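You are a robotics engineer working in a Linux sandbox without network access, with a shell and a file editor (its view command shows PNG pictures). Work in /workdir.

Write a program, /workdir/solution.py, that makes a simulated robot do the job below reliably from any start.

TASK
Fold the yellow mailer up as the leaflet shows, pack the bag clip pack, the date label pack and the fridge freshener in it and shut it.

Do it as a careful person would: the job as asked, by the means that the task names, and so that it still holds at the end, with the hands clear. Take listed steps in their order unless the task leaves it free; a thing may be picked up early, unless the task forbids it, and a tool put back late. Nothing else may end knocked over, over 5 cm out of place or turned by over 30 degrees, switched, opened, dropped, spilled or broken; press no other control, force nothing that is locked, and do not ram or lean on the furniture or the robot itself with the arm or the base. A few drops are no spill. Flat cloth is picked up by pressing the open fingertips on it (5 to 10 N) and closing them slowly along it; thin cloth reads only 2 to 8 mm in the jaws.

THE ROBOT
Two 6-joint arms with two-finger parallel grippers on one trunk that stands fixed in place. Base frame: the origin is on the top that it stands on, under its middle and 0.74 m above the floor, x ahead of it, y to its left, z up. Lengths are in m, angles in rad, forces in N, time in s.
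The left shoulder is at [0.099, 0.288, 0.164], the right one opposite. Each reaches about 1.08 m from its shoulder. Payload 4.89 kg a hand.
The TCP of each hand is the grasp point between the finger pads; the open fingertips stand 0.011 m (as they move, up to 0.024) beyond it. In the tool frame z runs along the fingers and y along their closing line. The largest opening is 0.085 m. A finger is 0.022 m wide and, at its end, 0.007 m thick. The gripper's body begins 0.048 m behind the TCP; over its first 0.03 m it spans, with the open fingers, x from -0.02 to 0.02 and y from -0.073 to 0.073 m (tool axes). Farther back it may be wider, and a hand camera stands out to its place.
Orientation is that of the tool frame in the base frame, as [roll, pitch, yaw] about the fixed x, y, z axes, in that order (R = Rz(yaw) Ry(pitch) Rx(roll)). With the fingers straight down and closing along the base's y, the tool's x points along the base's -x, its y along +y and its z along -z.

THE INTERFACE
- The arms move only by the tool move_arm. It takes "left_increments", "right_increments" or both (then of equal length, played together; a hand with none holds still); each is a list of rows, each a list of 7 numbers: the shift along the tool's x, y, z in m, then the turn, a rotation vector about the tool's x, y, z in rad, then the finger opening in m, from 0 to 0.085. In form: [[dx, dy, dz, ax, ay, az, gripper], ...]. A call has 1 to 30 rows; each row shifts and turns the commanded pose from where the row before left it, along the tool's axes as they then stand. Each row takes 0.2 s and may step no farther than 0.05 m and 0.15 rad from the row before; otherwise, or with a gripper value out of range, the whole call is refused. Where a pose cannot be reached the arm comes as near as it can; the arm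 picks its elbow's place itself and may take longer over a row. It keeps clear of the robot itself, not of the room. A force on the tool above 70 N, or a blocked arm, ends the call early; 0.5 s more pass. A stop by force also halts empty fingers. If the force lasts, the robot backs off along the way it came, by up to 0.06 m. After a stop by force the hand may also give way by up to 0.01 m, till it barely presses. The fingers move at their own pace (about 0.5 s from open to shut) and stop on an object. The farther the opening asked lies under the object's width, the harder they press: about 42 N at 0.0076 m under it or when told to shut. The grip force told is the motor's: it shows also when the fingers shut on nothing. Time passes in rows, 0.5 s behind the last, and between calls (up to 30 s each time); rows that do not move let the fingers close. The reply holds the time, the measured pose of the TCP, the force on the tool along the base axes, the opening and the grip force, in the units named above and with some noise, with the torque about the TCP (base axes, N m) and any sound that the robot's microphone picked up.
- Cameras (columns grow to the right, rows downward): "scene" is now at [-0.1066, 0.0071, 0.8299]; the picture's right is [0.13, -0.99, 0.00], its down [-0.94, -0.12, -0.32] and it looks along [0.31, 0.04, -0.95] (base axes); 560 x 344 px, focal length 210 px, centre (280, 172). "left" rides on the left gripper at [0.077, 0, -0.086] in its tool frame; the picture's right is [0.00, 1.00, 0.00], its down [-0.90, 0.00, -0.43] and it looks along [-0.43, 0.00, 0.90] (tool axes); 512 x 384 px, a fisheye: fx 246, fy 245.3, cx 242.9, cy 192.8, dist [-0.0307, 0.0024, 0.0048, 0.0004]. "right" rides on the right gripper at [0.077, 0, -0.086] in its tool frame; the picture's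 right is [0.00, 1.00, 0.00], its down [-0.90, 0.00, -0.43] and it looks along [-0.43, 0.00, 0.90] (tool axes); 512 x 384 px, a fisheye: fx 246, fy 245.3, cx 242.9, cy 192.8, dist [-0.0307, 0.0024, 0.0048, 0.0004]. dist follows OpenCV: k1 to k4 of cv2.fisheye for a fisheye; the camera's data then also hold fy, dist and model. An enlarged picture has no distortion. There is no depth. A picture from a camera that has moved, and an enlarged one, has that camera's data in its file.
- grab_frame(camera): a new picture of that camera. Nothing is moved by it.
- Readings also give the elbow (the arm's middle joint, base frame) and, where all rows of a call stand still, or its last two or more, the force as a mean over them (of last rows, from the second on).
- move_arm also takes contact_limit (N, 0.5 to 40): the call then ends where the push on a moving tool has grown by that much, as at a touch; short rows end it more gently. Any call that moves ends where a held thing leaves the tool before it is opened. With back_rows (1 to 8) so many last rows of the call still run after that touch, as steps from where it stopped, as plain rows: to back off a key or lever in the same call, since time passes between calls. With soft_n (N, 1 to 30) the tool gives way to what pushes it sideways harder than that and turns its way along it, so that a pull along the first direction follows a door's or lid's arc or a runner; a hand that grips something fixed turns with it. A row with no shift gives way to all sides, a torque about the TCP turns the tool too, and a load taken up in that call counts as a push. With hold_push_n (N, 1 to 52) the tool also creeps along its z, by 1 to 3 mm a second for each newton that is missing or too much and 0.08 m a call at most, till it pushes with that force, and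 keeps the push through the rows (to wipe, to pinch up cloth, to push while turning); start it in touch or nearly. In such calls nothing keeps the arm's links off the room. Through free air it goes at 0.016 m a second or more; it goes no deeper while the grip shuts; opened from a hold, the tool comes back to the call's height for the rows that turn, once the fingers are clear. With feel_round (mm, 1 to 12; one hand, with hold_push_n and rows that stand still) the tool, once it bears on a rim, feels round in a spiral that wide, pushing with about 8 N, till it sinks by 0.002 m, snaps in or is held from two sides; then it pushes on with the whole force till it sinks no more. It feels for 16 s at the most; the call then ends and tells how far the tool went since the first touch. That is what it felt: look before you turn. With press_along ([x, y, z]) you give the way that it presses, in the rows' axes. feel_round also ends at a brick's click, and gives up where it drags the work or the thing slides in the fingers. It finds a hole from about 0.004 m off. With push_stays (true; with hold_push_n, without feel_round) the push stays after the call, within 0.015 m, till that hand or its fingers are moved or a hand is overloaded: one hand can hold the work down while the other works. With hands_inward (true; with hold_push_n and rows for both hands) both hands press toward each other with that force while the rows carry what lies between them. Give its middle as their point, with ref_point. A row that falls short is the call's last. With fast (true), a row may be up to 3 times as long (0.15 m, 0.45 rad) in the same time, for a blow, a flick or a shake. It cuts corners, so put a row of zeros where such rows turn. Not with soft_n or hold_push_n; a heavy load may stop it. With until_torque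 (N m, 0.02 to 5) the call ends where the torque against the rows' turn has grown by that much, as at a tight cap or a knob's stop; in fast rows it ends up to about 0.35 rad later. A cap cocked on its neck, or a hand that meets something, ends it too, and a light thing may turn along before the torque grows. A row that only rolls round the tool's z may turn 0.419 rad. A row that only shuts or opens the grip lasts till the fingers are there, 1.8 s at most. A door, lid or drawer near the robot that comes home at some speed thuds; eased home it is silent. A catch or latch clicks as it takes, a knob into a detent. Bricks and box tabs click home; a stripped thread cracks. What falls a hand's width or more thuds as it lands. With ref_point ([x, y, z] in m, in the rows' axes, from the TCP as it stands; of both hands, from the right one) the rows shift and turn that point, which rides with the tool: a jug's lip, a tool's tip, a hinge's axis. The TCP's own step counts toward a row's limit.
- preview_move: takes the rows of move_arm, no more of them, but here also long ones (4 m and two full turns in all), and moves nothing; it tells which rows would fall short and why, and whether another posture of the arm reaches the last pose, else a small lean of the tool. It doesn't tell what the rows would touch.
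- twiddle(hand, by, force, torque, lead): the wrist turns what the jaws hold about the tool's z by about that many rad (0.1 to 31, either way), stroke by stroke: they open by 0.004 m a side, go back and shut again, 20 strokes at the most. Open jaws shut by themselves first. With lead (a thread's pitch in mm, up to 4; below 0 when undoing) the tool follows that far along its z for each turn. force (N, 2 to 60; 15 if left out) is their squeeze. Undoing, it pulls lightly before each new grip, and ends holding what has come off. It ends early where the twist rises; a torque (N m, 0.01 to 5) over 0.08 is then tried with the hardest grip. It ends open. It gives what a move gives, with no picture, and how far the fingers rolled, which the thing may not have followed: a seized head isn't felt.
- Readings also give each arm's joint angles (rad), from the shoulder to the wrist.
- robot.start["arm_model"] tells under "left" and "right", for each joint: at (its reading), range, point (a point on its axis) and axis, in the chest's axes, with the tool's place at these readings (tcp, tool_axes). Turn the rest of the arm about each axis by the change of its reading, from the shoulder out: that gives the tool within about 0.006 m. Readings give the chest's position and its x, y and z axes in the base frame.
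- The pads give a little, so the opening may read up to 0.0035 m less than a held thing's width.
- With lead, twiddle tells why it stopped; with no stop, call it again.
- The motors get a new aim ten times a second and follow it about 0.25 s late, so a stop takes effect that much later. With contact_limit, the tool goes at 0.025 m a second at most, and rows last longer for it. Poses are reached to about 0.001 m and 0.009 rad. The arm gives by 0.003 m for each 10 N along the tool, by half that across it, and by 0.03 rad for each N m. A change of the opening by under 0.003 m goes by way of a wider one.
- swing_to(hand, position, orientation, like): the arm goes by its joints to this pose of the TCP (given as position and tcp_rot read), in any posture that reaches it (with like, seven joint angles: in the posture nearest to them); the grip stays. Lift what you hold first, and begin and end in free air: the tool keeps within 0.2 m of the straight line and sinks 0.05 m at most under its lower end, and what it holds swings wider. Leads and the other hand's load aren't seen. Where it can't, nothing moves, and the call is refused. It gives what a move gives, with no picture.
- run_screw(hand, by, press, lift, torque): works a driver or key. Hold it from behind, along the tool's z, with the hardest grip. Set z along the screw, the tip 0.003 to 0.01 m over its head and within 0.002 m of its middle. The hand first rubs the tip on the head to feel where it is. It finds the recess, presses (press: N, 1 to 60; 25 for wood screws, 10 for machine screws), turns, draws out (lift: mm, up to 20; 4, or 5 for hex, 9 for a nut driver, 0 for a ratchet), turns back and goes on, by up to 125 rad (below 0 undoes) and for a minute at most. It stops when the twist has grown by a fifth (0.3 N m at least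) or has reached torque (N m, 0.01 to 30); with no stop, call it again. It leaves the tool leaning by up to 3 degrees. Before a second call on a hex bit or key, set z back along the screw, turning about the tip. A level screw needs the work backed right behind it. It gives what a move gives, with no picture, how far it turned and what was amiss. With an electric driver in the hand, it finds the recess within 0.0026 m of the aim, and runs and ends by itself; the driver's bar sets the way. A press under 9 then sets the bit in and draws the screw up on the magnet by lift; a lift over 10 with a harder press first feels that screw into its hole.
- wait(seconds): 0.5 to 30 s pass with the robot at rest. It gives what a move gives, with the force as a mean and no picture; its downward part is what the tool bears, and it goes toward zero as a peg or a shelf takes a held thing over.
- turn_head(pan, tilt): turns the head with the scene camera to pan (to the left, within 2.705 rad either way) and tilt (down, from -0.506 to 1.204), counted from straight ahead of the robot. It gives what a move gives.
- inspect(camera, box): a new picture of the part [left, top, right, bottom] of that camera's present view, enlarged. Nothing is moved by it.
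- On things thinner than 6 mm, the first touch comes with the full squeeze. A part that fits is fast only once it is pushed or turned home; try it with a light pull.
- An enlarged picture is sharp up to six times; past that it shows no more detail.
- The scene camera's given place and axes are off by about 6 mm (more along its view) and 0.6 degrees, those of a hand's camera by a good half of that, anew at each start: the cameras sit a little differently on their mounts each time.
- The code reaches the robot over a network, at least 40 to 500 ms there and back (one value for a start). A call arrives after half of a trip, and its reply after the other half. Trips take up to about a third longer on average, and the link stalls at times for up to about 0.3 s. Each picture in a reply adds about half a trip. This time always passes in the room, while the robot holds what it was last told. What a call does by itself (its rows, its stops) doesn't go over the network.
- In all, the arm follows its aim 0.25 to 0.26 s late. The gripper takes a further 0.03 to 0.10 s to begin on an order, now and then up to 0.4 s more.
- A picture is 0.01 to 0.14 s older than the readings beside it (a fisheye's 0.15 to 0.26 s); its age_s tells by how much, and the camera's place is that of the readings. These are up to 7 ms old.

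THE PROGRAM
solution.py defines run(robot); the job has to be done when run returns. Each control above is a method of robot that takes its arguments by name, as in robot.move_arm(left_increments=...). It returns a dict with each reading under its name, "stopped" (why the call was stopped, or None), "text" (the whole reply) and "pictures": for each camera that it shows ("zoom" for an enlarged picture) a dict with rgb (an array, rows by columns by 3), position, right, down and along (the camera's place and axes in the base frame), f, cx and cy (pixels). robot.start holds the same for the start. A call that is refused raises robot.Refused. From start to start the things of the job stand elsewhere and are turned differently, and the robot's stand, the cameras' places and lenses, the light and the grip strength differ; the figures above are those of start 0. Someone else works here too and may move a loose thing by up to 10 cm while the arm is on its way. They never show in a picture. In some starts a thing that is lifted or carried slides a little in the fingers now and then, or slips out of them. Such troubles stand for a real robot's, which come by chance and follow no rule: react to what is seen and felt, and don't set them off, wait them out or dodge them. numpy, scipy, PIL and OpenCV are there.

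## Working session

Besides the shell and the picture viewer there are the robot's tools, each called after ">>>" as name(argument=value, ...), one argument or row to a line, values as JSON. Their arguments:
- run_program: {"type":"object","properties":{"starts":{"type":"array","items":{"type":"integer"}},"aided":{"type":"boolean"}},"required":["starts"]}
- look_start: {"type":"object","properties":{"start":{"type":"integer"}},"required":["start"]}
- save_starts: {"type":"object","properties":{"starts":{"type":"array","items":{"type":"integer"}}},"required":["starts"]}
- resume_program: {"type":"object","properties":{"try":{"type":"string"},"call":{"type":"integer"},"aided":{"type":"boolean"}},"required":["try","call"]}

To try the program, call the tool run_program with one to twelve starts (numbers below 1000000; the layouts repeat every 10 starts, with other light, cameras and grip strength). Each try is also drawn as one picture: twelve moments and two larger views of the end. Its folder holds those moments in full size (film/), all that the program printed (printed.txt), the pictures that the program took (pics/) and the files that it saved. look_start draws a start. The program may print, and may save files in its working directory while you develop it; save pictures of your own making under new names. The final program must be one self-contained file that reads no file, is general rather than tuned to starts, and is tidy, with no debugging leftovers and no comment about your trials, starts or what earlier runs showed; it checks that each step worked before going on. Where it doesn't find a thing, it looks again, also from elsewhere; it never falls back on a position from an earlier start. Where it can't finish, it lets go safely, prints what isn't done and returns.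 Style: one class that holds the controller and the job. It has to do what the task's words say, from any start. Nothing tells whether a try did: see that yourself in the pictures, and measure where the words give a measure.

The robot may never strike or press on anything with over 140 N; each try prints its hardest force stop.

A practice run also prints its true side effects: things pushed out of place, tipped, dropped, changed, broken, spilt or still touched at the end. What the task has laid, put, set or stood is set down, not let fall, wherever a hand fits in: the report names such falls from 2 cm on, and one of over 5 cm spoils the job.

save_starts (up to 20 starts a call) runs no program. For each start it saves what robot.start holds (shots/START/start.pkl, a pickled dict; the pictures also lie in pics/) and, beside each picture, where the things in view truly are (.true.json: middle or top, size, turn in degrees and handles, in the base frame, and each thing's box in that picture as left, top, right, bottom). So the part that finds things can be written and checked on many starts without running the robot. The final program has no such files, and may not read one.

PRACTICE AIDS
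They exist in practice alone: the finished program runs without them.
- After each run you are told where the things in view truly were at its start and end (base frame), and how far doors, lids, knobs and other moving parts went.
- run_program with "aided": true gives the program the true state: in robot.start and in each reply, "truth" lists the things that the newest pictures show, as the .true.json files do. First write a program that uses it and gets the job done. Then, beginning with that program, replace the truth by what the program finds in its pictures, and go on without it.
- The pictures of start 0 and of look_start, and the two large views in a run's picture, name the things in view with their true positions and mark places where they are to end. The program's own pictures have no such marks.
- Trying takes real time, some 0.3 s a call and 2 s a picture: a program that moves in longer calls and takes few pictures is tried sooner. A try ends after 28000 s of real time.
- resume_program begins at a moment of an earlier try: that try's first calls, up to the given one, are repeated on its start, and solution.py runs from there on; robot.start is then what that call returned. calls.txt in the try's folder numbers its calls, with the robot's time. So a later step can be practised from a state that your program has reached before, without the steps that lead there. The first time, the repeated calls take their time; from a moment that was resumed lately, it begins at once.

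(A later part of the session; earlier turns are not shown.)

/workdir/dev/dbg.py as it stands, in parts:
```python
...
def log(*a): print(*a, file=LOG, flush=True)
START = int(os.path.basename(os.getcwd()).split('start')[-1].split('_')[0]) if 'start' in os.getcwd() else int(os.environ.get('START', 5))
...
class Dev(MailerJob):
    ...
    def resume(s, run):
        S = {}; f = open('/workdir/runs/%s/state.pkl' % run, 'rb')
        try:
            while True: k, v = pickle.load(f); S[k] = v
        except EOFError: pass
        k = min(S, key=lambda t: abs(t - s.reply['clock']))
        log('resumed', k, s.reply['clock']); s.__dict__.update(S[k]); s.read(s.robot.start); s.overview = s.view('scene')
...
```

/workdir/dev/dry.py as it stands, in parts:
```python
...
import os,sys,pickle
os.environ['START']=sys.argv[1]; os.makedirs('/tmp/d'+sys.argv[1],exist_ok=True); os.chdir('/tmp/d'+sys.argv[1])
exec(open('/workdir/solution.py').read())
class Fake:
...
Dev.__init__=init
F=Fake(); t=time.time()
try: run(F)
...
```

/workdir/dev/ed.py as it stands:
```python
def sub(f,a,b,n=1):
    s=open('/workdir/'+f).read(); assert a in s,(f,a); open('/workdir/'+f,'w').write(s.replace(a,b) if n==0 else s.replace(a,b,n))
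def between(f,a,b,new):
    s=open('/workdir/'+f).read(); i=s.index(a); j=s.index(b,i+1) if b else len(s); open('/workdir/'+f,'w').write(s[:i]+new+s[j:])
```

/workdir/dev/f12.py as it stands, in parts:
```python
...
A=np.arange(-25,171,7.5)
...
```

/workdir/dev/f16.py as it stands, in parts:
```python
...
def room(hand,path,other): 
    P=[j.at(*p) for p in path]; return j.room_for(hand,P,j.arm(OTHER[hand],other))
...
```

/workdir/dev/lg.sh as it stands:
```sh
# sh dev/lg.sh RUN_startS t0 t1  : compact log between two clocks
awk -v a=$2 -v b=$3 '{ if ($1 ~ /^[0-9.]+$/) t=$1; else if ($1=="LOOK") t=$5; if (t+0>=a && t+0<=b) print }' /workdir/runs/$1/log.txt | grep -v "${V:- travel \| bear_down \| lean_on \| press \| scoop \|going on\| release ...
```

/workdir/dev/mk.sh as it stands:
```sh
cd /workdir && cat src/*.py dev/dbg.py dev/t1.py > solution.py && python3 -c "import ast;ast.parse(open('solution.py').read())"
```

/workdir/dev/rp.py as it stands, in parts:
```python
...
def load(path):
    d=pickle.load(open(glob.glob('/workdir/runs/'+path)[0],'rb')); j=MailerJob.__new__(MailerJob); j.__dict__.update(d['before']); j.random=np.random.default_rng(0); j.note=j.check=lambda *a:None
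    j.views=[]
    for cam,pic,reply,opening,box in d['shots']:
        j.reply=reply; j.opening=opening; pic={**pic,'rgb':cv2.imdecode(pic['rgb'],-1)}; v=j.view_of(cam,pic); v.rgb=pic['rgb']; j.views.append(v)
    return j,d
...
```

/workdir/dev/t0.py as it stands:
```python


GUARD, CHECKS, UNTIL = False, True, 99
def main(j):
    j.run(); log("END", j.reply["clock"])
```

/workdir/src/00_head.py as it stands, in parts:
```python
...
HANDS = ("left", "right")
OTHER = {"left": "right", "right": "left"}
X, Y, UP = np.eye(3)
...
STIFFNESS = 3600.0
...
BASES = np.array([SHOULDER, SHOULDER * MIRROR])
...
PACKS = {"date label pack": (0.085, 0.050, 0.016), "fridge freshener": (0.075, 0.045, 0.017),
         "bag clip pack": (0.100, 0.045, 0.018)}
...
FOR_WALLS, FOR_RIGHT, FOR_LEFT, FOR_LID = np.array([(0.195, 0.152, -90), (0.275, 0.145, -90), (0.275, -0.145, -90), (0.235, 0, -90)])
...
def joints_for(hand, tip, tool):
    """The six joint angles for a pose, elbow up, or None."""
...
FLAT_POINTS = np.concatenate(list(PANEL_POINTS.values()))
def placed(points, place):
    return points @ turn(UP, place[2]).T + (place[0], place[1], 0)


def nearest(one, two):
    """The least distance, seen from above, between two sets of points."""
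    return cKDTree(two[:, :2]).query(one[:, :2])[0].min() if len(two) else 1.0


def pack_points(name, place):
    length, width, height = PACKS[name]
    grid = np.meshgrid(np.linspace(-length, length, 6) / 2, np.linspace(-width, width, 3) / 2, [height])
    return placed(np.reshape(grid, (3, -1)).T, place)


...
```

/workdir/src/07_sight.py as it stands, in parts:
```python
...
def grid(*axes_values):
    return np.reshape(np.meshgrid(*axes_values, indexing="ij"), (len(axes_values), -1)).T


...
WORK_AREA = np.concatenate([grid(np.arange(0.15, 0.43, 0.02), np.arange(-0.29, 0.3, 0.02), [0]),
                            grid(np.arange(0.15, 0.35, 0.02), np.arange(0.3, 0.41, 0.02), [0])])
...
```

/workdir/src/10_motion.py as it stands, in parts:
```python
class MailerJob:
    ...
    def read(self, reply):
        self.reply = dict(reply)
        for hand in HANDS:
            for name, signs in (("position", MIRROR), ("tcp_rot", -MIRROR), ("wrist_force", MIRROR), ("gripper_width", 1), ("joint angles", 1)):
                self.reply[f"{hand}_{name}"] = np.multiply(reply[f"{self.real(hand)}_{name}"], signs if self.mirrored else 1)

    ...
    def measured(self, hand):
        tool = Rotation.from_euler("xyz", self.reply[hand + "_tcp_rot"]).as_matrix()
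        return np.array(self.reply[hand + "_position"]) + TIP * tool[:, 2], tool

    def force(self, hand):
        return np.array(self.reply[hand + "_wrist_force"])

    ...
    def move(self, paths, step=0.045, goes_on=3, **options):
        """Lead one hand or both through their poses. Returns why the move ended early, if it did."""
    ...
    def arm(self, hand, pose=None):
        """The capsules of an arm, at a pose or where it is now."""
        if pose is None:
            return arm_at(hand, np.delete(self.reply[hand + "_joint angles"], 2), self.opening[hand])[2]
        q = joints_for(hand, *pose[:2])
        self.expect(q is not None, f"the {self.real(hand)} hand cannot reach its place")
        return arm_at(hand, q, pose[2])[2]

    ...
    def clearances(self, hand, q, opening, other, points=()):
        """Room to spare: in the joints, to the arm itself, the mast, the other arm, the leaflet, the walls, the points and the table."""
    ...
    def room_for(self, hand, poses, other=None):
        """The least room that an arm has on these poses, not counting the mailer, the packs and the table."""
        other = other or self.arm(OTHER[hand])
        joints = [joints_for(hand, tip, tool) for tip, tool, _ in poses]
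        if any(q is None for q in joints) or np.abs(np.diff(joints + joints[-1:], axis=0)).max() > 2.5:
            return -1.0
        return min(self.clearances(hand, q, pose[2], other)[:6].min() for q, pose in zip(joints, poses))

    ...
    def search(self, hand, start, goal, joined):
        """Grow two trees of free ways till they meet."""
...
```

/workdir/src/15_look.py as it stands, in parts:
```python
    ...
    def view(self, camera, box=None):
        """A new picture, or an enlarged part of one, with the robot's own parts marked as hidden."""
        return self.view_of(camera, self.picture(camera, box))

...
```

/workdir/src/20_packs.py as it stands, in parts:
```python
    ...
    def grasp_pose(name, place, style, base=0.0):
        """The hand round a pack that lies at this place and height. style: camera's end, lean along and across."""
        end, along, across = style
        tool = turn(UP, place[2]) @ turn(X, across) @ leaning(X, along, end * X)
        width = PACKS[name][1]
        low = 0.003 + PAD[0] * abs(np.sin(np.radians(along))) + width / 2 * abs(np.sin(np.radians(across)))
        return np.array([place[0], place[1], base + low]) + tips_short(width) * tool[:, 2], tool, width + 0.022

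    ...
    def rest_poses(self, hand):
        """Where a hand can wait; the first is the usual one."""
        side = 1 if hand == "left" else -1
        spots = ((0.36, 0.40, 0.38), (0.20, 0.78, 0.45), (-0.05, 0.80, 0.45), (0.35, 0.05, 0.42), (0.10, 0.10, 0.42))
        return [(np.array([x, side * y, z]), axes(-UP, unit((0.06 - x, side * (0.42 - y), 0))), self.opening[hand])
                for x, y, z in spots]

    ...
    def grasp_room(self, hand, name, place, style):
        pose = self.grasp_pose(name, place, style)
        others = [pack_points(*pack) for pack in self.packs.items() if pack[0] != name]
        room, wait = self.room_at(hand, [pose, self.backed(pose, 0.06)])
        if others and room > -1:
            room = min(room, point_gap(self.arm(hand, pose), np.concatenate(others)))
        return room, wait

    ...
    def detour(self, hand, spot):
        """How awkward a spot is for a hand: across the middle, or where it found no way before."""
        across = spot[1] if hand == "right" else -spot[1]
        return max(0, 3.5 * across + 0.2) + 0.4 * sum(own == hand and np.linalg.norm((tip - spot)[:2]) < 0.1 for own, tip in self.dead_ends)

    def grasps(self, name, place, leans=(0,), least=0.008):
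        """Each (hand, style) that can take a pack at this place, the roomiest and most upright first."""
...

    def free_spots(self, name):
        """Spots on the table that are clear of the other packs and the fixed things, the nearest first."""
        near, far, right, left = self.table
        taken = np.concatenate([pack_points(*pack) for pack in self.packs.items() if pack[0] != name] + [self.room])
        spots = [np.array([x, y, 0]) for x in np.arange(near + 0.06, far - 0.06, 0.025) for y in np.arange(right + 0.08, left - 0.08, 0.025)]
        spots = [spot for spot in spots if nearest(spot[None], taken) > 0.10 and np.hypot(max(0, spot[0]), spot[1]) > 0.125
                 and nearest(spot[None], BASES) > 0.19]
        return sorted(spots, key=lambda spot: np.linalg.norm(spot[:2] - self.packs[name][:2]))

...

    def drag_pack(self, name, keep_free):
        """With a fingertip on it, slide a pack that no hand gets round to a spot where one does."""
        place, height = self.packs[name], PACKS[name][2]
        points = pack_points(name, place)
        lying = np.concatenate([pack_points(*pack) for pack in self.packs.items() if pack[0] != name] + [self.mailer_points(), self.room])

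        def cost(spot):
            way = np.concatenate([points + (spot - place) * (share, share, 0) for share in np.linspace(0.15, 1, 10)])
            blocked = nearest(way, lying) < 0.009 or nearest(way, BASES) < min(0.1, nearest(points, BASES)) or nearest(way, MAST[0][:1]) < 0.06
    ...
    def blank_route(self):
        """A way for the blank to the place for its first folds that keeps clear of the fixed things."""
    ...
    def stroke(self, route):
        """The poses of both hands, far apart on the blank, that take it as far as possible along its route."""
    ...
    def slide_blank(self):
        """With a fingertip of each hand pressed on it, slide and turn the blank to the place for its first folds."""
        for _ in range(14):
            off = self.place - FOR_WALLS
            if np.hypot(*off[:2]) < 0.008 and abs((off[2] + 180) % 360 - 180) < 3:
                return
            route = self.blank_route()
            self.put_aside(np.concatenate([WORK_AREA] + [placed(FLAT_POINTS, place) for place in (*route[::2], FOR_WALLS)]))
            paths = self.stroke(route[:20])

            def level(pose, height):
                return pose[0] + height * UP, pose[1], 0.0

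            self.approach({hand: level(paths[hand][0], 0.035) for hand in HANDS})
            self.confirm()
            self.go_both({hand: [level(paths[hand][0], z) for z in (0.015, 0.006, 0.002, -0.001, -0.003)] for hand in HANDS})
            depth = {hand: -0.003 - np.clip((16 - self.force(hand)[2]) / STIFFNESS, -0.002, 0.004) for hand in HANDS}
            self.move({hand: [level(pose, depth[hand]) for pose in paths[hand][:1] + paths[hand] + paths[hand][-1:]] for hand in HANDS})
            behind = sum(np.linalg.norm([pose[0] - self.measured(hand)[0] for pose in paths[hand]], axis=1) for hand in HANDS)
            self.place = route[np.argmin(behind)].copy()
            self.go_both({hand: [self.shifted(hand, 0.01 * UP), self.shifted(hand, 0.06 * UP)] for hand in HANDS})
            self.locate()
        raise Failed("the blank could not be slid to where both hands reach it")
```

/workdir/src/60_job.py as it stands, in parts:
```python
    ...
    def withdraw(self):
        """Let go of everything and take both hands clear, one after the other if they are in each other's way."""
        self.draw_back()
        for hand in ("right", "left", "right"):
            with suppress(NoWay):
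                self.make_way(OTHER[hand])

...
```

```bash
cd /workdir && cat > dev/a.py <<'E'
exec(open('/workdir/dev/rp.py').read())
j,d=load('082_start59/looks/009*')
j.aim={h:j.measured(h) for h in HANDS}
print(j.table,j.walls,j.packs,j.place,j.dead_ends)
route=j.blank_route(); keep=np.concatenate([WORK_AREA] + [placed(FLAT_POINTS, place) for place in (*route[::2], FOR_WALLS)])
name='bag clip pack'
print(j.grasps(name,j.packs[name],(0,15,-15,30,-30)))
free=j.free_spots(name); F={(round(s[0],3),round(s[1],3)) for s in free}
near,far,right,left=j.table
for x in np.arange(near+.06,far-.06,.025)[::-1]:
    line=''
    for y in np.arange(right+.08,left-.08,.025)[::-1]:
        s=np.array([x,y,0]); c=' '
        if (round(x,3),round(y,3)) in F:
            c='k'
            if nearest(s[None],keep)>.08:
                c='.'
                for h in HANDS:
                    w=j.arm(OTHER[h],j.rest_poses(OTHER[h])[1])
                    r=max(min(j.room_for(h,[j.grasp_pose(name,s+(0,0,a),(1,0,0),z)],w) for z in (0,.05)) for a in range(0,360,45))
                    if r>.015: c=h[0].upper() if c=='.' else 'B'
                    elif r>.008 and c=='.': c=h[0]
        line+=c
    print('%5.2f|'%x+line+'|')
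print('y from',left-.08,'to',right+.08)
E
python3 dev/a.py
```

```text
(np.float64(-0.2699999999999997), np.float64(0.34000000000000086), np.float64(-0.6799999999999995), np.float64(0.6800000000000017)) (-0.3, np.float64(0.8400000000000009)) {'fridge freshener': array([ 0.186, -0.358, 88.2  ]), 'bag clip pack': array([ 0.164,  0.2  , 66.65 ]), 'date label pack': array([-0.16 ,  0.225,  0.   ])} [ 0.206  0.008 79.407] []
[('left', (1, -15, 0)), ('left', (-1, -15, 0)), ('left', (1, -30, 0)), ('left', (-1, -30, 0)), ('right', (-1, 0, 0)), ('right', (-1, 15, 0)), ('right', (-1, -15, 0)), ('right', (-1, 30, 0))]
 0.27|l....kkkkkkkkkkkkkkkkkkkkkkkkkkkkk          ....r|
 0.24|.....     kkkkkkkkkkkkkkkkkkkkkkkk          .....|
 0.22|...         kkkkkkkkkkkkkkkkkkkkk             ...|
 0.19|..           kkkkkkkkkkkkkkkkkkkk              ..|
 0.17|.             kkkkkkkkkkkkkkkkkkk               .|
 0.14|.              kkkkkkkkkkkkkkkkkk               .|
 0.12|               kkkkkkkk   kkkkkkkk               |
 0.09|               kkkkkk       kkkkkk               |
 0.07|               kkkkk         kkkkk               |
 0.04|               kkkkk         kkkkk               |
 0.02|               kkkkk         kkk                 |
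-0.01|.              kkkkk                             |
-0.03|.                  k                             |
-0.06|..                                               |
-0.08|...                                              |
-0.11|....                                             |
-0.13|...........                                      |
-0.16|...........                                      |
-0.18|...........                                      |
-0.21|.....ll..ll                                      |
y from 0.6000000000000018 to -0.5999999999999995
```

```bash
cd /workdir && sh dev/lg.sh 082_start52 150 190 | cut -c1-420; grep -h STROKE runs/082_start52/log.txt | cut -c1-200; sh dev/cn.sh 082_start52 181; cat dev/cn.sh; grep -n "" runs/082_start52/calls.txt | sed -n 1,3p | cut -c1-300
```

```text
LK7 confirm 157.9 pics 3 share 0.85
160.5 slide_blank l [124 -87 6] e [0.5 0.8 4.1] F [2 6 17] w0.1 
160.5 slide_blank r [-218 0 5] e [-0.4 0.1 3.2] F [-1 3 16] w0.0 
164.8 slide_blank l [240 -56 6] e [-1.5 -3.6 4 ] F [-2 -5 12] w0.1 
164.8 slide_blank r [-102 -134 5] e [-0.4 0.5 3.3] F [-1 4 9] w0.0 
166.1 slide_blank l [124 -88 63] e [-0.1 -0.4 0.8] F [0 0 0] w0.1 
166.1 slide_blank r [-217 1 62] e [0.8 0.7 0.6] F [0 0 0] w0.0 
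LK8 locate 166.1 pics 3 share 0.91
 SEEN [0.2223 0.0983 127.0551]
STROKE [0.2223 0.0983 127.0551] 20 20 [(array([60., -93., 5.]), np.float64(-0.4)), (array([-50., 272., 5.]), np.float64(-0.4))]
LK9 confirm 173.7 pics 3 share 0.91
176.4 slide_blank l [60 -93 6] e [0.4 0.2 4.2] F [3 2 11] w0.1 
176.4 slide_blank r [-50 272 6] e [-0.1 -0.1 3.8] F [-1 4 15] w0.0 
181.0 slide_blank l [136 9 6] e [-0.9 -20.3 5.9] F [0 0 2] w0.1 20 (left hand): the force on the tool passed 
181.0 slide_blank r [-241 63 4] e [3.4 49.1 2.5] F [-1 1 4] w0.0 20 (left hand): the force on the tool passed 
182.3 slide_blank l [62 -91 66] e [1 0.6 -0.4] F [-1 1 0] w0.1 
182.3 slide_blank r [-57 270 63] e [0.8 0.8 0.4] F [0 0 -1] w0.0 
LK10 locate 182.3 pics 3 share 0.89
 SEEN [0.1708 0.0916 151.1378]
STROKE [0.1708 0.0916 151.1378] 16 20 [(array([60., -93., 5.]), np.float64(-0.4)), (array([-50., 272., 5.]), np.float64(-0.2))]
STROKE [  0.1988   0.0241 103.08  ] 16 20 [(array([124., -88.,   5.]), np.float64(-0.4)), (array([-218.,   -0.,    5.]), np.float64(-0.2))]
STROKE [  0.2223   0.0983 127.0551] 20 20 [(array([ 60., -93.,   5.]), np.float64(-0.4)), (array([-50., 272.,   5.]), np.float64(-0.4))]
STROKE [  0.1708   0.0916 151.1378] 16 20 [(array([ 60., -93.,   5.]), np.float64(-0.4)), (array([-50., 272.,   5.]), np.float64(-0.2))]
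STROKE [  0.1644   0.0878 181.9574] 20 20 [(array([-60., -93.,   5.]), np.float64(-0.4)), (array([122., 190.,   5.]), np.float64(-0.4))]
STROKE [  0.1835   0.1218 229.4412] 10 12 [(array([-60., -93.,   5.]), np.float64(-0.4)), (array([122., 190.,   5.]), np.float64(-0.2))]
STROKE [  0.1936   0.134  252.8151] 6 6 [(array([-124.,   88.,    5.]), np.float64(-0.2)), (array([218.,   0.,   5.]), np.float64(-0.2))]
STROKE [  0.1957   0.1487 266.0858] 2 2 [(array([-124.,   88.,    5.]), np.float64(-0.2)), (array([218.,  -0.,   5.]), np.float64(-0.2))]
# call number of a clock in a run
grep " $2 s " /workdir/runs/$1*/calls.txt | head -1
1:1 1.2 s turn_head
2:2 2.6 s move_arm
3:3 2.8 s grab_frame
```

```bash
cd /workdir && grep -n " 1[78][0-9]\.[0-9] s " runs/082_start52/calls.txt | cut -c1-400; ls runs/082_start52 runs/082_start52/film | head -40; grep -h "STROKE\|force on the tool" runs/07*_start31/log.txt | cut -c1-220 | head -12
```

```text
87:87 171.8 s move_arm
88:88 173.7 s move_arm
89:89 173.8 s inspect
90:90 174.1 s grab_frame
91:91 174.5 s grab_frame
92:92 176.4 s move_arm
93:93 181.0 s move_arm
94:94 182.3 s move_arm
95:95 182.5 s inspect
96:96 182.8 s grab_frame
97:97 183.1 s grab_frame
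98:98 187.8 s move_arm
runs/082_start52:
calls.txt
film
film.png
log.txt
looks
pics
printed.txt
solution.py
state.pkl
survey.pkl

runs/082_start52/film:
00_0s.png
01_33s.png
02_76s.png
03_109s.png
04_174s.png
05_244s.png
06_346s.png
07_487s.png
08_671s.png
09_786s.png
10_920s.png
11_1040s.png
61.6 set_down l [356 157   2] e [ 0.  -0.6  9.6] F [-1  1  2] w48.9/31N  9 (right hand): the force on the tool changed by as much as was asked; the commanded pose now lies on the row's line, as far along as the tool got
106.1 set_down l [501 170   5] e [-1.  -0.3  8.9] F [0 0 1] w44.1/31N  9 (right hand): the force on the tool changed
STROKE [  0.1707  -0.0784 115.5934] 19 20 [(array([124., -88.,   5.]), np.float64(-0.4)), (array([-124.,   88.,    5.]), np.float64(-0.2))]
STROKE [  0.196   -0.0041 174.7488] 19 20 [(array([-60., -93.,   5.]), np.float64(-0.4)), (array([122., 190.,   5.]), np.float64(-0.2))]
164.5 slide_blank l [ -13 -151    6] e [-93.8  51.6   4.8] F [-1  0  2] w0.0  11 (left hand): the force on the tool passed 
164.5 slide_blank r [ 28 180   7] e [157.9 120.8   4. ] F [0 0 3] w0.0  11 (left hand): the force on the tool passed 
STROKE [  0.2002   0.0323 195.5208] 13 20 [(array([-124.,  -88.,    5.]), np.float64(-0.4)), (array([122., 190.,   5.]), np.float64(-0.2))]
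STROKE [  0.2122   0.0842 235.4188] 10 10 [(array([-140.,    0.,    5.]), np.float64(-0.4)), (array([218.,   0.,   5.]), np.float64(-0.2))]
STROKE [  0.2127   0.1324 260.8816] 4 4 [(array([-124.,   88.,    5.]), np.float64(-0.2)), (array([218.,  -0.,   5.]), np.float64(-0.2))]
803.2 set_down l [1 7 3] e [-0.4  1.1  8. ] F [-1  0  1] w49.0/30N  10 (right hand): the force on the tool change
827.8 set_down r [601  41   8] e [0.5 0.2 9.7] F [0 0 0] w45.4/31N  9 (left hand): the force on the tool changed 
851.2 set_down r [-1  6 21] e [-0.5  0.8  9.1] F [0 1 0] w45.2/40N  9 (left hand): the force on the tool changed 
```

```bash
cd /workdir && cat > dev/t1.py <<'E'


GUARD, CHECKS, UNTIL = False, True, 99
def main(j):
    j.resume('082_start52')
    route = j.blank_route(); paths = j.stroke(route[:20])
    def level(pose, height): return pose[0] + height * UP, pose[1], 0.0
    depth = {hand: -0.003 - np.clip((16 - j.force(hand)[2]) / STIFFNESS, -0.002, 0.004) for hand in HANDS}
    log(depth, route[0], route[19])
    for h in HANDS:
        for p in paths[h][::3] + paths[h][-1:]:
            q = joints_for(h, *p[:2]); log(h, p[0].round(3), q.round(2), (j.clearances(h, q, 0, j.arm(OTHER[h])) * 1000).round())
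    j.move({hand: [level(pose, depth[hand]) for pose in paths[hand][:1] + paths[hand] + paths[hand][-1:]] for hand in HANDS})
    log(j.reply['text'])
    j.view('scene'); j.view('left'); j.view('right')
E
sh dev/mk.sh
```

```text
(no output)
```

>>> resume_program(
  try="082_start52",
  call=92,
)

```text
start 52: the program ran to its end; ended at 184 s after 5 calls; force stops 0; side effects: blue table is still touched; kit box front is still touched; picture: runs/083_start52/film.png
truly, at the start (base frame, m): yellow mailer middle [0.201, -0.021, 0.002], turned 77.0 degrees; bag clip pack middle [0.32, -0.263, 0.009], turned 91.0 degrees; yellow mailer inside top [0.197, -0.02, 0.003], turned 77.0 degrees; date label pack middle [0.007, -0.228, 0.008], turned 171.0 degrees; fridge freshener middle [0.165, 0.285, 0.009], turned -110.0 degrees; yellow mailer right front ear middle [0.319, 0.08, 0.002], turned to -0.0 degrees (shut 90.0, open 0.0)
truly, at the end (base frame, m): yellow mailer middle [0.173, -0.085, 0.002], turned 24.0 degrees; bag clip pack middle [0.324, -0.51, 0.009], turned 180.0 degrees; yellow mailer inside top [0.171, -0.081, 0.003], turned 24.0 degrees; date label pack middle [-0.15, -0.211, 0.008], turned 90.0 degrees; yellow mailer left front ear middle [0.096, -0.22, 0.002], turned to 0.2 degrees (shut 90.0, open 0.0); yellow mailer front wall middle [0.211, -0.17, 0.002], turned to 0.0 degrees (shut 90.0, open 0.0); yellow mailer left outer wall middle [0.045, -0.142, 0.002], turned to 0.0 degrees (shut 90.0, open 0.0); yellow mailer right inner wall middle [0.373, 0.005, 0.002], turned to 0.0 degrees (shut 90.0, open 0.0); yellow mailer left wall top middle [0.009, -0.159, 0.002], turned to -0.0 degrees (shut 90.0, open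 0.0); yellow mailer right wall top middle [0.337, -0.011, 0.002], turned to -0.0 degrees (shut 90.0, open 0.0); yellow mailer right back ear middle [0.25, 0.05, 0.002], turned to 0.1 degrees (shut 90.0, open 0.0); yellow mailer right outer wall middle [0.301, -0.028, 0.002], turned to 0.1 degrees (shut 90.0, open 0.0); yellow mailer left inner wall middle [-0.027, -0.175, 0.002], turned to 0.0 degrees (shut 90.0, open 0.0); yellow mailer right lid wing middle [0.206, 0.132, 0.002], turned to 0.1 degrees (shut 90.0, open 0.0); yellow mailer left back ear middle [0.021, -0.053, 0.002], turned to 0.2 degrees (shut 90.0, open 0.0); yellow mailer back wall middle [0.135, 0.0, 0.002], turned to -0.0 degrees (shut 90.0, open 0.0)
truly, parts that move: yellow mailer right front ear turns from 90 (shut) to 0 (open) degrees: -0 at the start, -0 to 0.1 on the way, 0.1 at the end; yellow mailer left lid wing turns from 90 (shut) to 0 (open) degrees: 0 at the start, 0 to 0.1 on the way, 0.1 at the end; yellow mailer left back ear turns from 90 (shut) to 0 (open) degrees: 0 at the start, 0 to 0.2 on the way, 0.2 at the end; yellow mailer left inner wall turns from 90 (shut) to 0 (open) degrees: 0 at the start, 0 to 0 on the way, 0 at the end; yellow mailer left wall top turns from 90 (shut) to 0 (open) degrees: 0 at the start, 0 to 0 on the way, -0 at the end; yellow mailer left outer wall turns from 90 (shut) to 0 (open) degrees: -0 at the start, -0 to -0 on the way, 0 at the end; yellow mailer lid turns from 90 (shut) to 0 (open) degrees: -0 at the start, -0 to -0 on the way, -0 at the end; yellow mailer back wall turns from 90 (shut) to 0 (open) degrees: -0 at the start, -0 to -0 on the way, -0 at the end
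```

```bash
cd /workdir && cut -c1-260 runs/083_start52/log.txt | head -40; ls runs/083_start52/pics
```

```text
resumed 176.4 176.4
STROKE [  0.2223   0.0983 127.0551] 20 20 [(array([ 60., -93.,   5.]), np.float64(-0.4)), (array([-50., 272.,   5.]), np.float64(-0.4))]
{'left': np.float64(-0.004527777777777778), 'right': np.float64(-0.003277777777777778)} [  0.2223   0.0983 127.0551] [  0.2079   0.1266 202.4983]
left [0.26  0.202 0.005] [0.35 0.04 2.4  2.06 1.57 0.35] [  83.   68.  181.  244.  473.  257. 1000.    4.]
left [0.236 0.212 0.005] [ 0.35 -0.02  2.46  2.06  1.57  0.35] [  70.   68.  181.  244.  473.  246. 1000.    4.]
left [0.211 0.218 0.005] [ 0.36 -0.08  2.52  2.05  1.57  0.36] [  59.   68.  182.  239.  473.  221. 1000.    4.]
left [0.186 0.218 0.005] [ 0.39 -0.13  2.56  2.04  1.55  0.39] [  50.   60.  182.  225.  474.  196. 1000.    4.]
left [0.162 0.214 0.005] [ 0.44 -0.17  2.59  2.03  1.54  0.43] [  44.   49.  168.  210.  463.  176. 1000.    4.]
left [0.141 0.206 0.005] [ 0.5  -0.19  2.61  2.03  1.51  0.49] [  41.   45.  148.  193.  443.  162. 1000.    4.]
left [0.122 0.194 0.005] [ 0.57 -0.19  2.61  2.04  1.49  0.56] [  41.   50.  127.  174.  423.  156. 1000.    4.]
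left [0.117 0.19  0.005] [ 0.6  -0.19  2.61  2.04  1.48  0.58] [  41.   53.  121.  168.  416.  156. 1000.    4.]
right [ 0.035 -0.106  0.005] [ 0.85 -0.18  2.69  2.36  1.21  0.82] [  25.   24.   27.  244.   55.  145. 1000.    4.]
right [ 0.079 -0.135  0.005] [ 0.64 -0.26  2.71  2.23  1.25  0.6 ] [  21.   18.   74.  254.   82.  131. 1000.    4.]
right [ 0.129 -0.155  0.005] [ 0.46 -0.24  2.68  2.16  1.3   0.43] [  27.   28.  121.  244.  103.  148. 1000.    4.]
right [ 0.183 -0.163  0.005] [ 0.35 -0.15  2.61  2.16  1.33  0.32] [  41.   52.  163.  233.  117.  194. 1000.    4.]
right [ 0.238 -0.159  0.005] [ 0.31 -0.03  2.5   2.16  1.34  0.27] [  63.   79.  179.  219.  123.  249. 1000.    4.]
right [ 0.292 -0.144  0.005] [0.3  0.1  2.36 2.15 1.34 0.27] [  90.   79.  179.  205.  124.  265. 1000.    4.]
right [ 0.343 -0.117  0.005] [0.33 0.22 2.21 2.13 1.33 0.29] [ 120.   80.  180.  192.  121.  261. 1000.    4.]
right [ 0.358 -0.106  0.005] [0.34 0.26 2.16 2.11 1.33 0.3 ] [ 130.   80.  180.  188.  119.  259. 1000.    4.]
182.7 main l [136  26   6] e [-0.2 -2.9  5.6] F [-1 -5 17] w0.1  
182.7 main r [-245   15    4] e [-0.7  0.4  2.2] F [-1  6 10] w0.0  
clock: 182.7
left_position: [0.3668, 0.1093, 0.0263]
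left_tcp_rot: [-3.013, -0.36, 3.12]
left_wrist_force: [-4.2, 4.8, 10.5]
left_moment: [0.12, 0.12, 0.0]
left_gripper_width: 0.0
left_grip_force: 17.7
left_joint angles: [0.34, 0.258, 0.0, 2.161, 2.115, 1.337, 0.307]
left_elbow: [0.1592, 0.3777, 0.575]
right_position: [0.1278, -0.188, 0.0285]
right_tcp_rot: [-3.002, -0.354, 3.117]
right_wrist_force: [4.3, -2.6, 16.7]
right_moment: [-0.1, -0.16, 0.08]
right_gripper_width: 0.0001
right_grip_force: 11.9
right_joint angles: [0.593, -0.195, 0.0, 2.604, 2.039, 1.485, 0.576]
right_elbow: [-0.0115, -0.4607, 0.5803]
left joints allow a turn about the tool's z of: [3.316, -2.618]
right joints allow a turn about the tool's z of: [2.443, -3.491]
114_scene.json
114_scene.png
116_scene.json
116_scene.png
117_right.json
117_right.png
118_left.json
118_left.png
```

View /workdir/runs/083_start52/film.png

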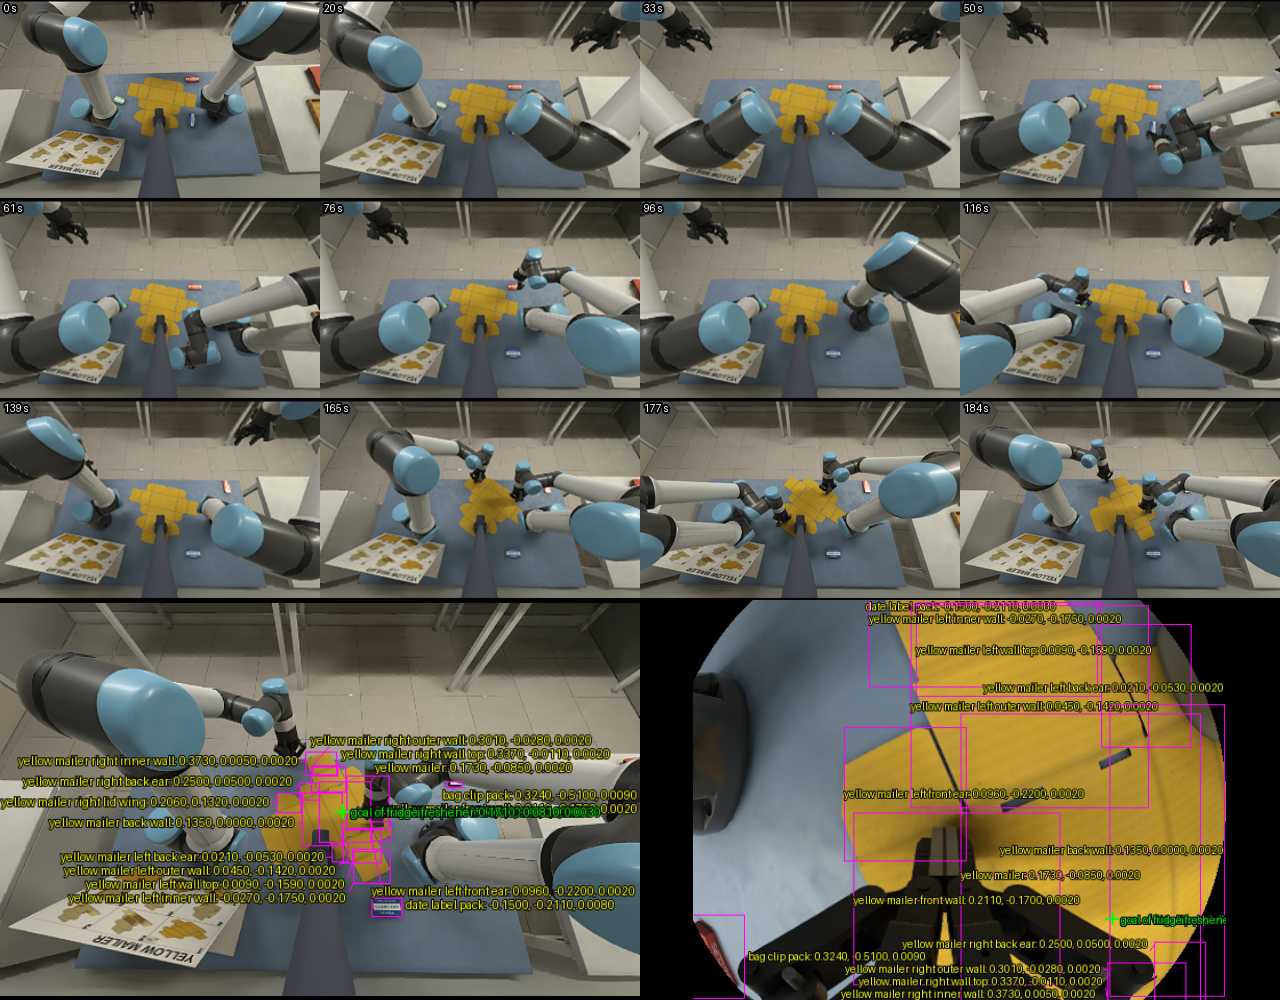

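```bash
cd /workdir && cat > dev/a.py <<'E'
import re,glob,pickle,numpy as np
np.set_printoptions(precision=0,suppress=True,linewidth=200)
for f in sorted(glob.glob('/workdir/runs/082_start*/log.txt')+glob.glob('/workdir/runs/078_start*/log.txt')):
    L=open(f).read().split('\n'); 
    for i,l in enumerate(L):
        if l.startswith('STROKE'):
            nxt=next((k for k in range(i+1,len(L)) if 'LOOK' in L[k] and 'locate' in L[k] or 'RETRY' in L[k]),None)
            if 'RETRY' in L[nxt]: continue
            n=int(L[nxt].split()[1]); d=pickle.load(open(f.replace('log.txt','looks/%03d_locate.pkl'%n),'rb'))
            e=(d['after']['place']-d['before']['place'])*(1000,1000,1)
            sp=re.findall(r'array\(\[([^\]]*)\]',l); F=[re.search(r'F \[([^\]]*)\]',x)[1].split()[2] for x in L[i:nxt] if ' slide_blank ' in x][:4]
            if abs(e[2])>4 or np.abs(e[:2]).max()>14: print(f[-10:-8],l.split(']')[1].split('[')[0],[re.sub(r'[ .]','',s)[:-2] for s in sp],(d['before']['place']*(1000,1000,1)),e,F)
            else: print('.',end='')
E
python3 dev/a.py
```

```text
40  20 20  ['122,190', '-124,-88'] [214.  34.  -4.] [ 6.  0. 10.] ['15', '14', '13', '17']
40  20 20  ['-124,88', '124,-88'] [200. 127. -70.] [ 8. -1.  8.] ['14', '12', '18', '15']
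40  9 9  ['-124,88', '218,0'] [195. 152. -90.] [13. -9.  8.] ['16', '11', '18', '11']
..41  19 20  ['124,-88', '-124,88'] [181.  27. 187.] [ 11. -27. -11.] ['16', '15', '16', '16']
41  16 20  ['-60,-93', '122,190'] [194.  95. 235.] [ 15. -23. -13.] ['18', '15', '12', '17']
41  14 14  ['-140,0', '140,-0'] [195. 152. 270.] [ 16. -16. -12.] ['10', '16', '14', '19']
..42  16 20  ['218,0', '-124,-88'] [199.  63.  44.] [-42.  -6.  26.] ['15', '11', '12', '14']
42  20 20  ['124,88', '-60,-93'] [175. 101.  -4.] [-10.   4.  23.] ['19', '13', '18', '15']
42  20 20  ['-60,93', '124,-88'] [185. 137. -55.] [ 8. -6. 31.] ['16', '10', '18', '12']
42  18 18  ['-60,93', '124,-88'] [195. 152. -90.] [ 12. -10.  27.] ['18', '10', '14', '12']
42  8 8  ['-124,88', '218,0'] [195. 152. -90.] [10. -6.  7.] ['15', '10', '14', '15']
..43  20 20  ['124,-88', '-122,190'] [215.  32. 179.] [ 10. -26.  -9.] ['12', '12', '16', '13']
43  20 20  ['-124,-88', '122,190'] [203. 113. 243.] [ 17. -20.  -9.] ['13', '17', '17', '15']
43  10 10  ['-124,88', '218,0'] [195. 152. 270.] [ 7. -4. -8.] ['12', '18', '19', '20']
.44  20 20  ['124,88', '-124,-88'] [189. -17.  -3.] [  0. -15.  13.] ['14', '12', '20', '13']
44  20 20  ['-122,190', '124,-88'] [194. 108. -66.] [ 2. -3.  7.] ['16', '11', '23', '16']
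44  9 9  ['-124,88', '218,-0'] [195. 152. -90.] [ 7. -8.  8.] ['10', '10', '18', '11']
.45  16 16  ['-124,88', '218,-0'] [195. 152. -90.] [ -3. -27.   3.] ['13', '16', '20', '12']
.46  19 19  ['-50,272', '140,0'] [195. 152. -90.] [ 27. -29. -12.] ['8', '10', '6', '14']
..47  20 20  ['-124,88', '122,190'] [149.  57. -91.] [ -6. -32.   2.] ['13', '14', '13', '17']
47  12 12  ['-124,88', '218,0'] [195. 152. -90.] [ -7. -22.   0.] ['14', '11', '16', '18']
.48  20 20  ['-50,272', '140,-0'] [195. 152. -90.] [ 28. -28. -13.] ['13', '8', '10', '18']
48  5 5  ['124,-88', '50,272'] [195. 152. -90.] [ 12. -11.  -5.] ['11', '7', '17', '9']
.49  20 20  ['124,-88', '-124,88'] [173.  62. 152.] [  6. -15. -13.] ['17', '16', '12', '15']
49  13 20  ['-60,-93', '-50,272'] [185.  85. 187.] [ -1.  -4. -17.] ['9', '7', '15', '10']
49  13 20  ['124,-88', '50,272'] [189. 115. 218.] [  7. -16.  -7.] ['17', '15', '16', '14']
49  16 16  ['-140,-0', '124,88'] [195. 152. 270.] [ 9. -8. -9.] ['14', '13', '16', '22']
.50  20 20  ['122,190', '-124,-88'] [213.  38.  -6.] [10. -6. 14.] ['14', '15', '13', '11']
50  20 20  ['-124,88', '124,-88'] [202. 123. -66.] [ 7. -3. 10.] ['18', '9', '19', '12']
50  10 10  ['-124,88', '218,-0'] [195. 152. -90.] [ 14. -11.   9.] ['15', '12', '23', '14']
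50  4 4  ['-124,88', '218,0'] [195. 152. -90.] [ 8. -4.  4.] ['14', '13', '15', '13']
.51  19 20  ['124,-88', '-124,88'] [183.  25. 187.] [  7. -32. -15.] ['14', '10', '21', '16']
51  20 20  ['-60,-93', '122,190'] [194. 114. 246.] [ 31. -25. -23.] ['15', '14', '7', '18']
51  13 13  ['-60,-93', '218,-0'] [195. 152. 270.] [ 12. -25. -19.] ['10', '14', '18', '9']
51  6 6  ['-140,-0', '218,-0'] [195. 152. 270.] [11. -7. -6.] ['24', '11', '12', '22']
.52  16 20  ['124,-88', '-218,-0'] [210. 120. 131.] [ 12. -22.  -4.] ['17', '16', '12', '9']
52  20 20  ['60,-93', '-50,272'] [210. 122. 191.] [-39. -31. -39.] ['11', '15', '2', '4']
52  16 20  ['60,-93', '-50,272'] [183. 122. 211.] [-18. -34. -29.] ['16', '11', '17', '12']
52  20 20  ['-60,-93', '122,190'] [190. 141. 255.] [ -6. -19. -25.] ['15', '16', '14', '14']
52  10 12  ['-60,-93', '122,190'] [193. 147. 263.] [  1. -13. -10.] ['19', '12', '13', '18']
..53  20 20  ['124,-88', '-122,190'] [217.  32. 179.] [-20. -49. -25.] ['15', '12', '12', '12']
53  20 20  ['-124,-88', '122,190'] [196.  90. 227.] [ 44. -22. -17.] ['13', '15', '4', '14']
53  13 16  ['-60,-93', '122,190'] [204. 135. 258.] [ 23. -15. -13.] ['19', '18', '9', '15']
53  8 8  ['-124,88', '218,-0'] [195. 152. 270.] [11. -9. -6.] ['12', '4', '19', '22']
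.54  20 20  ['124,88', '-124,-88'] [192. -16.  -3.] [-19. -21.  17.] ['11', '12', '9', '14']
54  20 20  ['-60,93', '124,-88'] [189. 101. -62.] [-12. -21.  25.] ['15', '10', '18', '16']
54  15 15  ['-124,88', '218,0'] [195. 152. -90.] [10. -8. 12.] ['13', '9', '15', '15']
54  4 4  ['-124,88', '218,0'] [195. 152. -90.] [ 7. -3.  4.] ['10', '9', '20', '14']
.55  19 19  ['-124,88', '218,-0'] [195. 152. -90.] [ -5. -27.   3.] ['10', '14', '14', '14']
.56  18 18  ['-124,88', '218,0'] [195. 152. -90.] [ 15. -30.  -5.] ['10', '14', '11', '14']
..57  20 20  ['-124,88', '122,190'] [145.  47. -91.] [-14. -52.   7.] ['13', '10', '7', '15']
57  15 15  ['-124,88', '218,-0'] [195. 152. -90.] [-10. -25.   1.] ['10', '14', '15', '13']
.58  20 20  ['-50,272', '140,0'] [195. 152. -90.] [ 22. -29. -11.] ['9', '13', '8', '16']
..
```

```bash
cd /workdir && cat > dev/e1.py <<'E'
from ed import *
between('src/20_packs.py', '    def free_spots(self, name):', '    def drag_pack(', '''    def free_spots(self, name, gap=0.10):
        """Spots on the table that are this far from the other packs and clear of the fixed things, the nearest first."""
        near, far, right, left = self.table
        others = [pack_points(*pack) for pack in self.packs.items() if pack[0] != name]
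        spots = grid(np.linspace(near + 0.06, far - 0.06, 24), np.linspace(right + 0.055, left - 0.055, 50), [0])
        for things, least in ((np.concatenate(others + [self.room]), gap), (BASES, 0.19), (grid(np.arange(-0.4, 0.01, 0.02), [0], [0]), 0.125)):
            spots = spots[cKDTree(things[:, :2]).query(spots[:, :2])[0] > least]
        return sorted(spots, key=lambda spot: np.linalg.norm(spot[:2] - self.packs[name][:2]))

    def parking(self, name, keep_free):
        """A hand, a grasp and a place for putting a pack aside, a tight one if there is no roomy one; or None."""
        grasps = self.grasps(name, self.packs[name], (0, 15, -15, 30, -30))
        for gap, least in ((0.10, 0.015), (0.07, 0.010)):
            spots = [spot for spot in self.free_spots(name, gap) if nearest(spot[None], keep_free) > 0.8 * gap]
            for hand, style in grasps:
                waiting = self.arm(OTHER[hand], self.grasp_room(hand, name, self.packs[name], style)[1])
                for spot in sorted(spots, key=lambda spot: np.linalg.norm((spot - self.packs[name])[:2]) + 0.3 * self.detour(hand, spot)):
                    for goal in [spot + (0, 0, angle) for angle in range(0, 360, 45)]:
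                        if (all(self.room_for(hand, [self.grasp_pose(name, goal, way, height)], waiting) > least
                                for way in (style, (style[0], 0, 0)) for height in (0, 0.05))
                                and nearest(pack_points(name, goal), keep_free) > 0.025 and self.grasp_room(hand, name, goal, style)[0] > least):
                            return hand, style, goal
        return None

''')
sub('src/20_packs.py', 'for _ in range(14):\n            off = self.place', 'for _ in range(24):\n            off = self.place')
sub('src/20_packs.py', 'paths = self.stroke(route[:20])', 'paths = self.stroke(route[:12])')
E
(cd dev && python3 e1.py) && cp dev/t0.py dev/t1.py && sh dev/mk.sh
python3 - <<'E'
s=open('/workdir/dev/dry.py').read()
s=s.replace("os.environ['START']=sys.argv[1]","os.environ['START']=sys.argv[1]")
s=s.replace("F=Fake(); t=time.time()",'''rng=np.random.default_rng(START)
_seed=Dev.seed
def seed(s):
    _seed(s); t=np.array(s.table)+rng.normal(0,.007,4); t[0]=max(t[0],rng.uniform(-.30,-.25)); s.table=tuple(t); s.walls=(min(t[0],-.3),t[1]+(.005 if t[1]>.5 else .5))
    for n in s.packs: s.packs[n]=s.packs[n]+rng.normal(0,1,3)*(.005,.005,5)
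    def disturb():
        for _ in range(50):
            n=rng.choice(list(PACKS)+['m']); a=rng.uniform(0,6.28); d=np.array([np.cos(a),np.sin(a),0])*rng.uniform(.03,.1)+(0,0,rng.uniform(-25,25))
            old=copy.deepcopy((s.place,s.packs))
            if n=='m': s.place=s.place+d
            else: s.packs[n]=s.packs[n]+d
            P=[pack_points(*p) for p in s.packs.items()]; M=placed(FLAT_POINTS,s.place); A=np.concatenate(P)
            if nearest(A,M)>.01 and nearest(np.r_[A,M],BASES)>.10 and nearest(np.r_[A,M],s.room[s.room[:,2]<.03])>.02 and min(nearest(P[i],P[i-1]) for i in range(3))>.015 and t[0]<A[:,0].min() and A[:,0].max()<t[1] and t[2]<A[:,1].min() and A[:,1].max()<t[3] and M[:,0].max()<s.walls[1]: log('PARK moved',n,d); return
            s.place,s.packs=old
    if rng.random()<.75: disturb()
Dev.seed=seed
Dev.calibrate=lambda s: None
def fold(s,*a):
    s.withdraw(); s.place=FOR_LID-(max(0,.615-s.walls[1]),0,0); s.creases.update(front=88,back=88,lid=-15)
    for d in (1,-1): s.creases.update({('outer',d):90,('top',d):79,('inner',d):101,('front ear',d):90,('back ear',d):90})
Dev.front_wall=fold
Dev.back_wall=Dev.side_wall=Dev.bend_lid_back=Dev.shut=lambda s,*a: None
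F=Fake(); t=time.time()''')
open('/workdir/dev/mc.py','w').write(s)
E
cat > dev/mc.sh <<'E'
cd /workdir; export OMP_NUM_THREADS=1 OPENBLAS_NUM_THREADS=1
echo $* | tr ' ' '\n' | xargs -P2 -I{} sh -c 'timeout 250 python3 dev/mc.py {} > /tmp/o{}.txt 2>&1'
for s in $*; do echo $s: strokes $(grep -c STROKE /tmp/d$s/log.txt) drags $(grep -c "PARK drag" /tmp/d$s/log.txt) parks $(grep -c "PARK.*array" /tmp/d$s/log.txt) retries $(grep -c RETRY /tmp/d$s/log.txt) $(grep -o "cpu [0-9.]*" /tmp/o$s.txt) $(grep -h "RETRY\|FAIL" /tmp/d$s/log.txt | head -1 | cut -c1-130) $(grep -c "packed and shut" /tmp/o$s.txt | grep 0); done
E
time sh dev/mc.sh $(seq 100 119)
```

```text
100: strokes 4 drags 1 parks 3 retries 0 cpu 13.0
101: strokes 4 drags 1 parks 3 retries 0 cpu 21.4
102: strokes 5 drags 1 parks 4 retries 0 cpu 33.2
103: strokes 4 drags 1 parks 3 retries 0 cpu 18.3
104: strokes 4 drags 1 parks 3 retries 0 cpu 18.3
105: strokes 2 drags 2 parks 1 retries 0 cpu 11.4
106: strokes 2 drags 0 parks 3 retries 0 cpu 9.1
107: strokes 3 drags 0 parks 4 retries 0 cpu 10.3
108: strokes 2 drags 2 parks 2 retries 0 cpu 14.2
109: strokes 5 drags 3 parks 0 retries 0 cpu 22.4
110: strokes 4 drags 1 parks 3 retries 0 cpu 16.7
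111: strokes 4 drags 0 parks 4 retries 0 cpu 16.8
112: strokes 5 drags 1 parks 3 retries 0 cpu 29.7
113: strokes 4 drags 0 parks 4 retries 0 cpu 13.7
114: strokes 4 drags 1 parks 3 retries 0 cpu 20.6
115: strokes 2 drags 2 parks 2 retries 0 cpu 23.2
116: strokes 2 drags 1 parks 2 retries 0 cpu 13.5
117: strokes 3 drags 0 parks 4 retries 0 cpu 9.8
118: strokes 2 drags 2 parks 0 retries 4 note RETRY no hand can get at the bag clip pack ['pack_in', 'put_aside', 'drag_pack', 'drag_pack'] 0
119: strokes 5 drags 3 parks 1 retries 0 cpu 24.0
real	6m49.866s
user	9m53.340s
sys	0m1.348s
```

```bash
cd /workdir && for s in 118 109 115; do grep -h "PARK\|RETRY\|MARK" /tmp/d$s/log.txt | cut -c1-150 | head -16; done
```

```text
#### MARK 0 survey () clock 0.0
PARK moved bag clip pack [-0.057  -0.0816 18.2698]
#### MARK 1 lay_out () clock 8.0
PARK date label pack None
PARK drag date label pack [   0.1528    0.3074 -149.433 ] [  -0.0173    0.211  -149.433 ]
#### MARK 2 fold () clock 51.8
#### MARK 3 <lambda> () clock 64.6
#### MARK 4 <lambda> (1,) clock 64.6
#### MARK 5 <lambda> () clock 64.6
#### MARK 6 <lambda> (-1,) clock 64.6
#### MARK 7 pack_in ('date label pack',) clock 64.6
#### MARK 8 pack_in ('fridge freshener',) clock 103.8
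PARK fridge freshener None
PARK drag fridge freshener [  0.2001  -0.4262 168.9523] [  0.2994  -0.2641 168.9523]
#### MARK 9 pack_in ('bag clip pack',) clock 138.4
PARK bag clip pack None
#### MARK 0 survey () clock 0.0
#### MARK 1 lay_out () clock 8.2
PARK date label pack None
PARK bag clip pack None
PARK drag date label pack [   0.2189    0.3418 -121.2624] [   0.2878    0.6061 -121.2624]
PARK bag clip pack None
PARK drag bag clip pack [   0.0736    0.2793 -116.2859] [  -0.1235    0.2041 -116.2859]
#### MARK 2 fold () clock 97.2
#### MARK 3 <lambda> () clock 108.2
#### MARK 4 <lambda> (1,) clock 108.2
#### MARK 5 <lambda> () clock 108.2
#### MARK 6 <lambda> (-1,) clock 108.2
#### MARK 7 pack_in ('date label pack',) clock 108.2
#### MARK 8 pack_in ('fridge freshener',) clock 132.0
PARK fridge freshener None
PARK drag fridge freshener [  0.1819  -0.3675 -86.8187] [  0.1796  -0.223  -86.8187]
#### MARK 0 survey () clock 0.0
PARK moved bag clip pack [ 0.0333  0.0159 -3.2344]
#### MARK 1 lay_out () clock 8.6
PARK date label pack ('left', (1, -30, 0), array([ 0.4125,  0.3941, 90.    ]))
PARK fridge freshener None
PARK bag clip pack None
PARK fridge freshener None
PARK bag clip pack None
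PARK drag fridge freshener [  0.1055  -0.2705 -59.4059] [  0.0662  -0.214  -59.4059]
PARK bag clip pack None
PARK drag bag clip pack [   0.119     0.2749 -180.5737] [   0.3136    0.2674 -180.5737]
PARK bag clip pack ('left', (1, 0, 0), array([  0.5363,   0.3181, 180.    ]))
#### MARK 2 fold () clock 116.0
#### MARK 3 <lambda> () clock 128.8
#### MARK 4 <lambda> (1,) clock 128.8
#### MARK 5 <lambda> () clock 128.8
```

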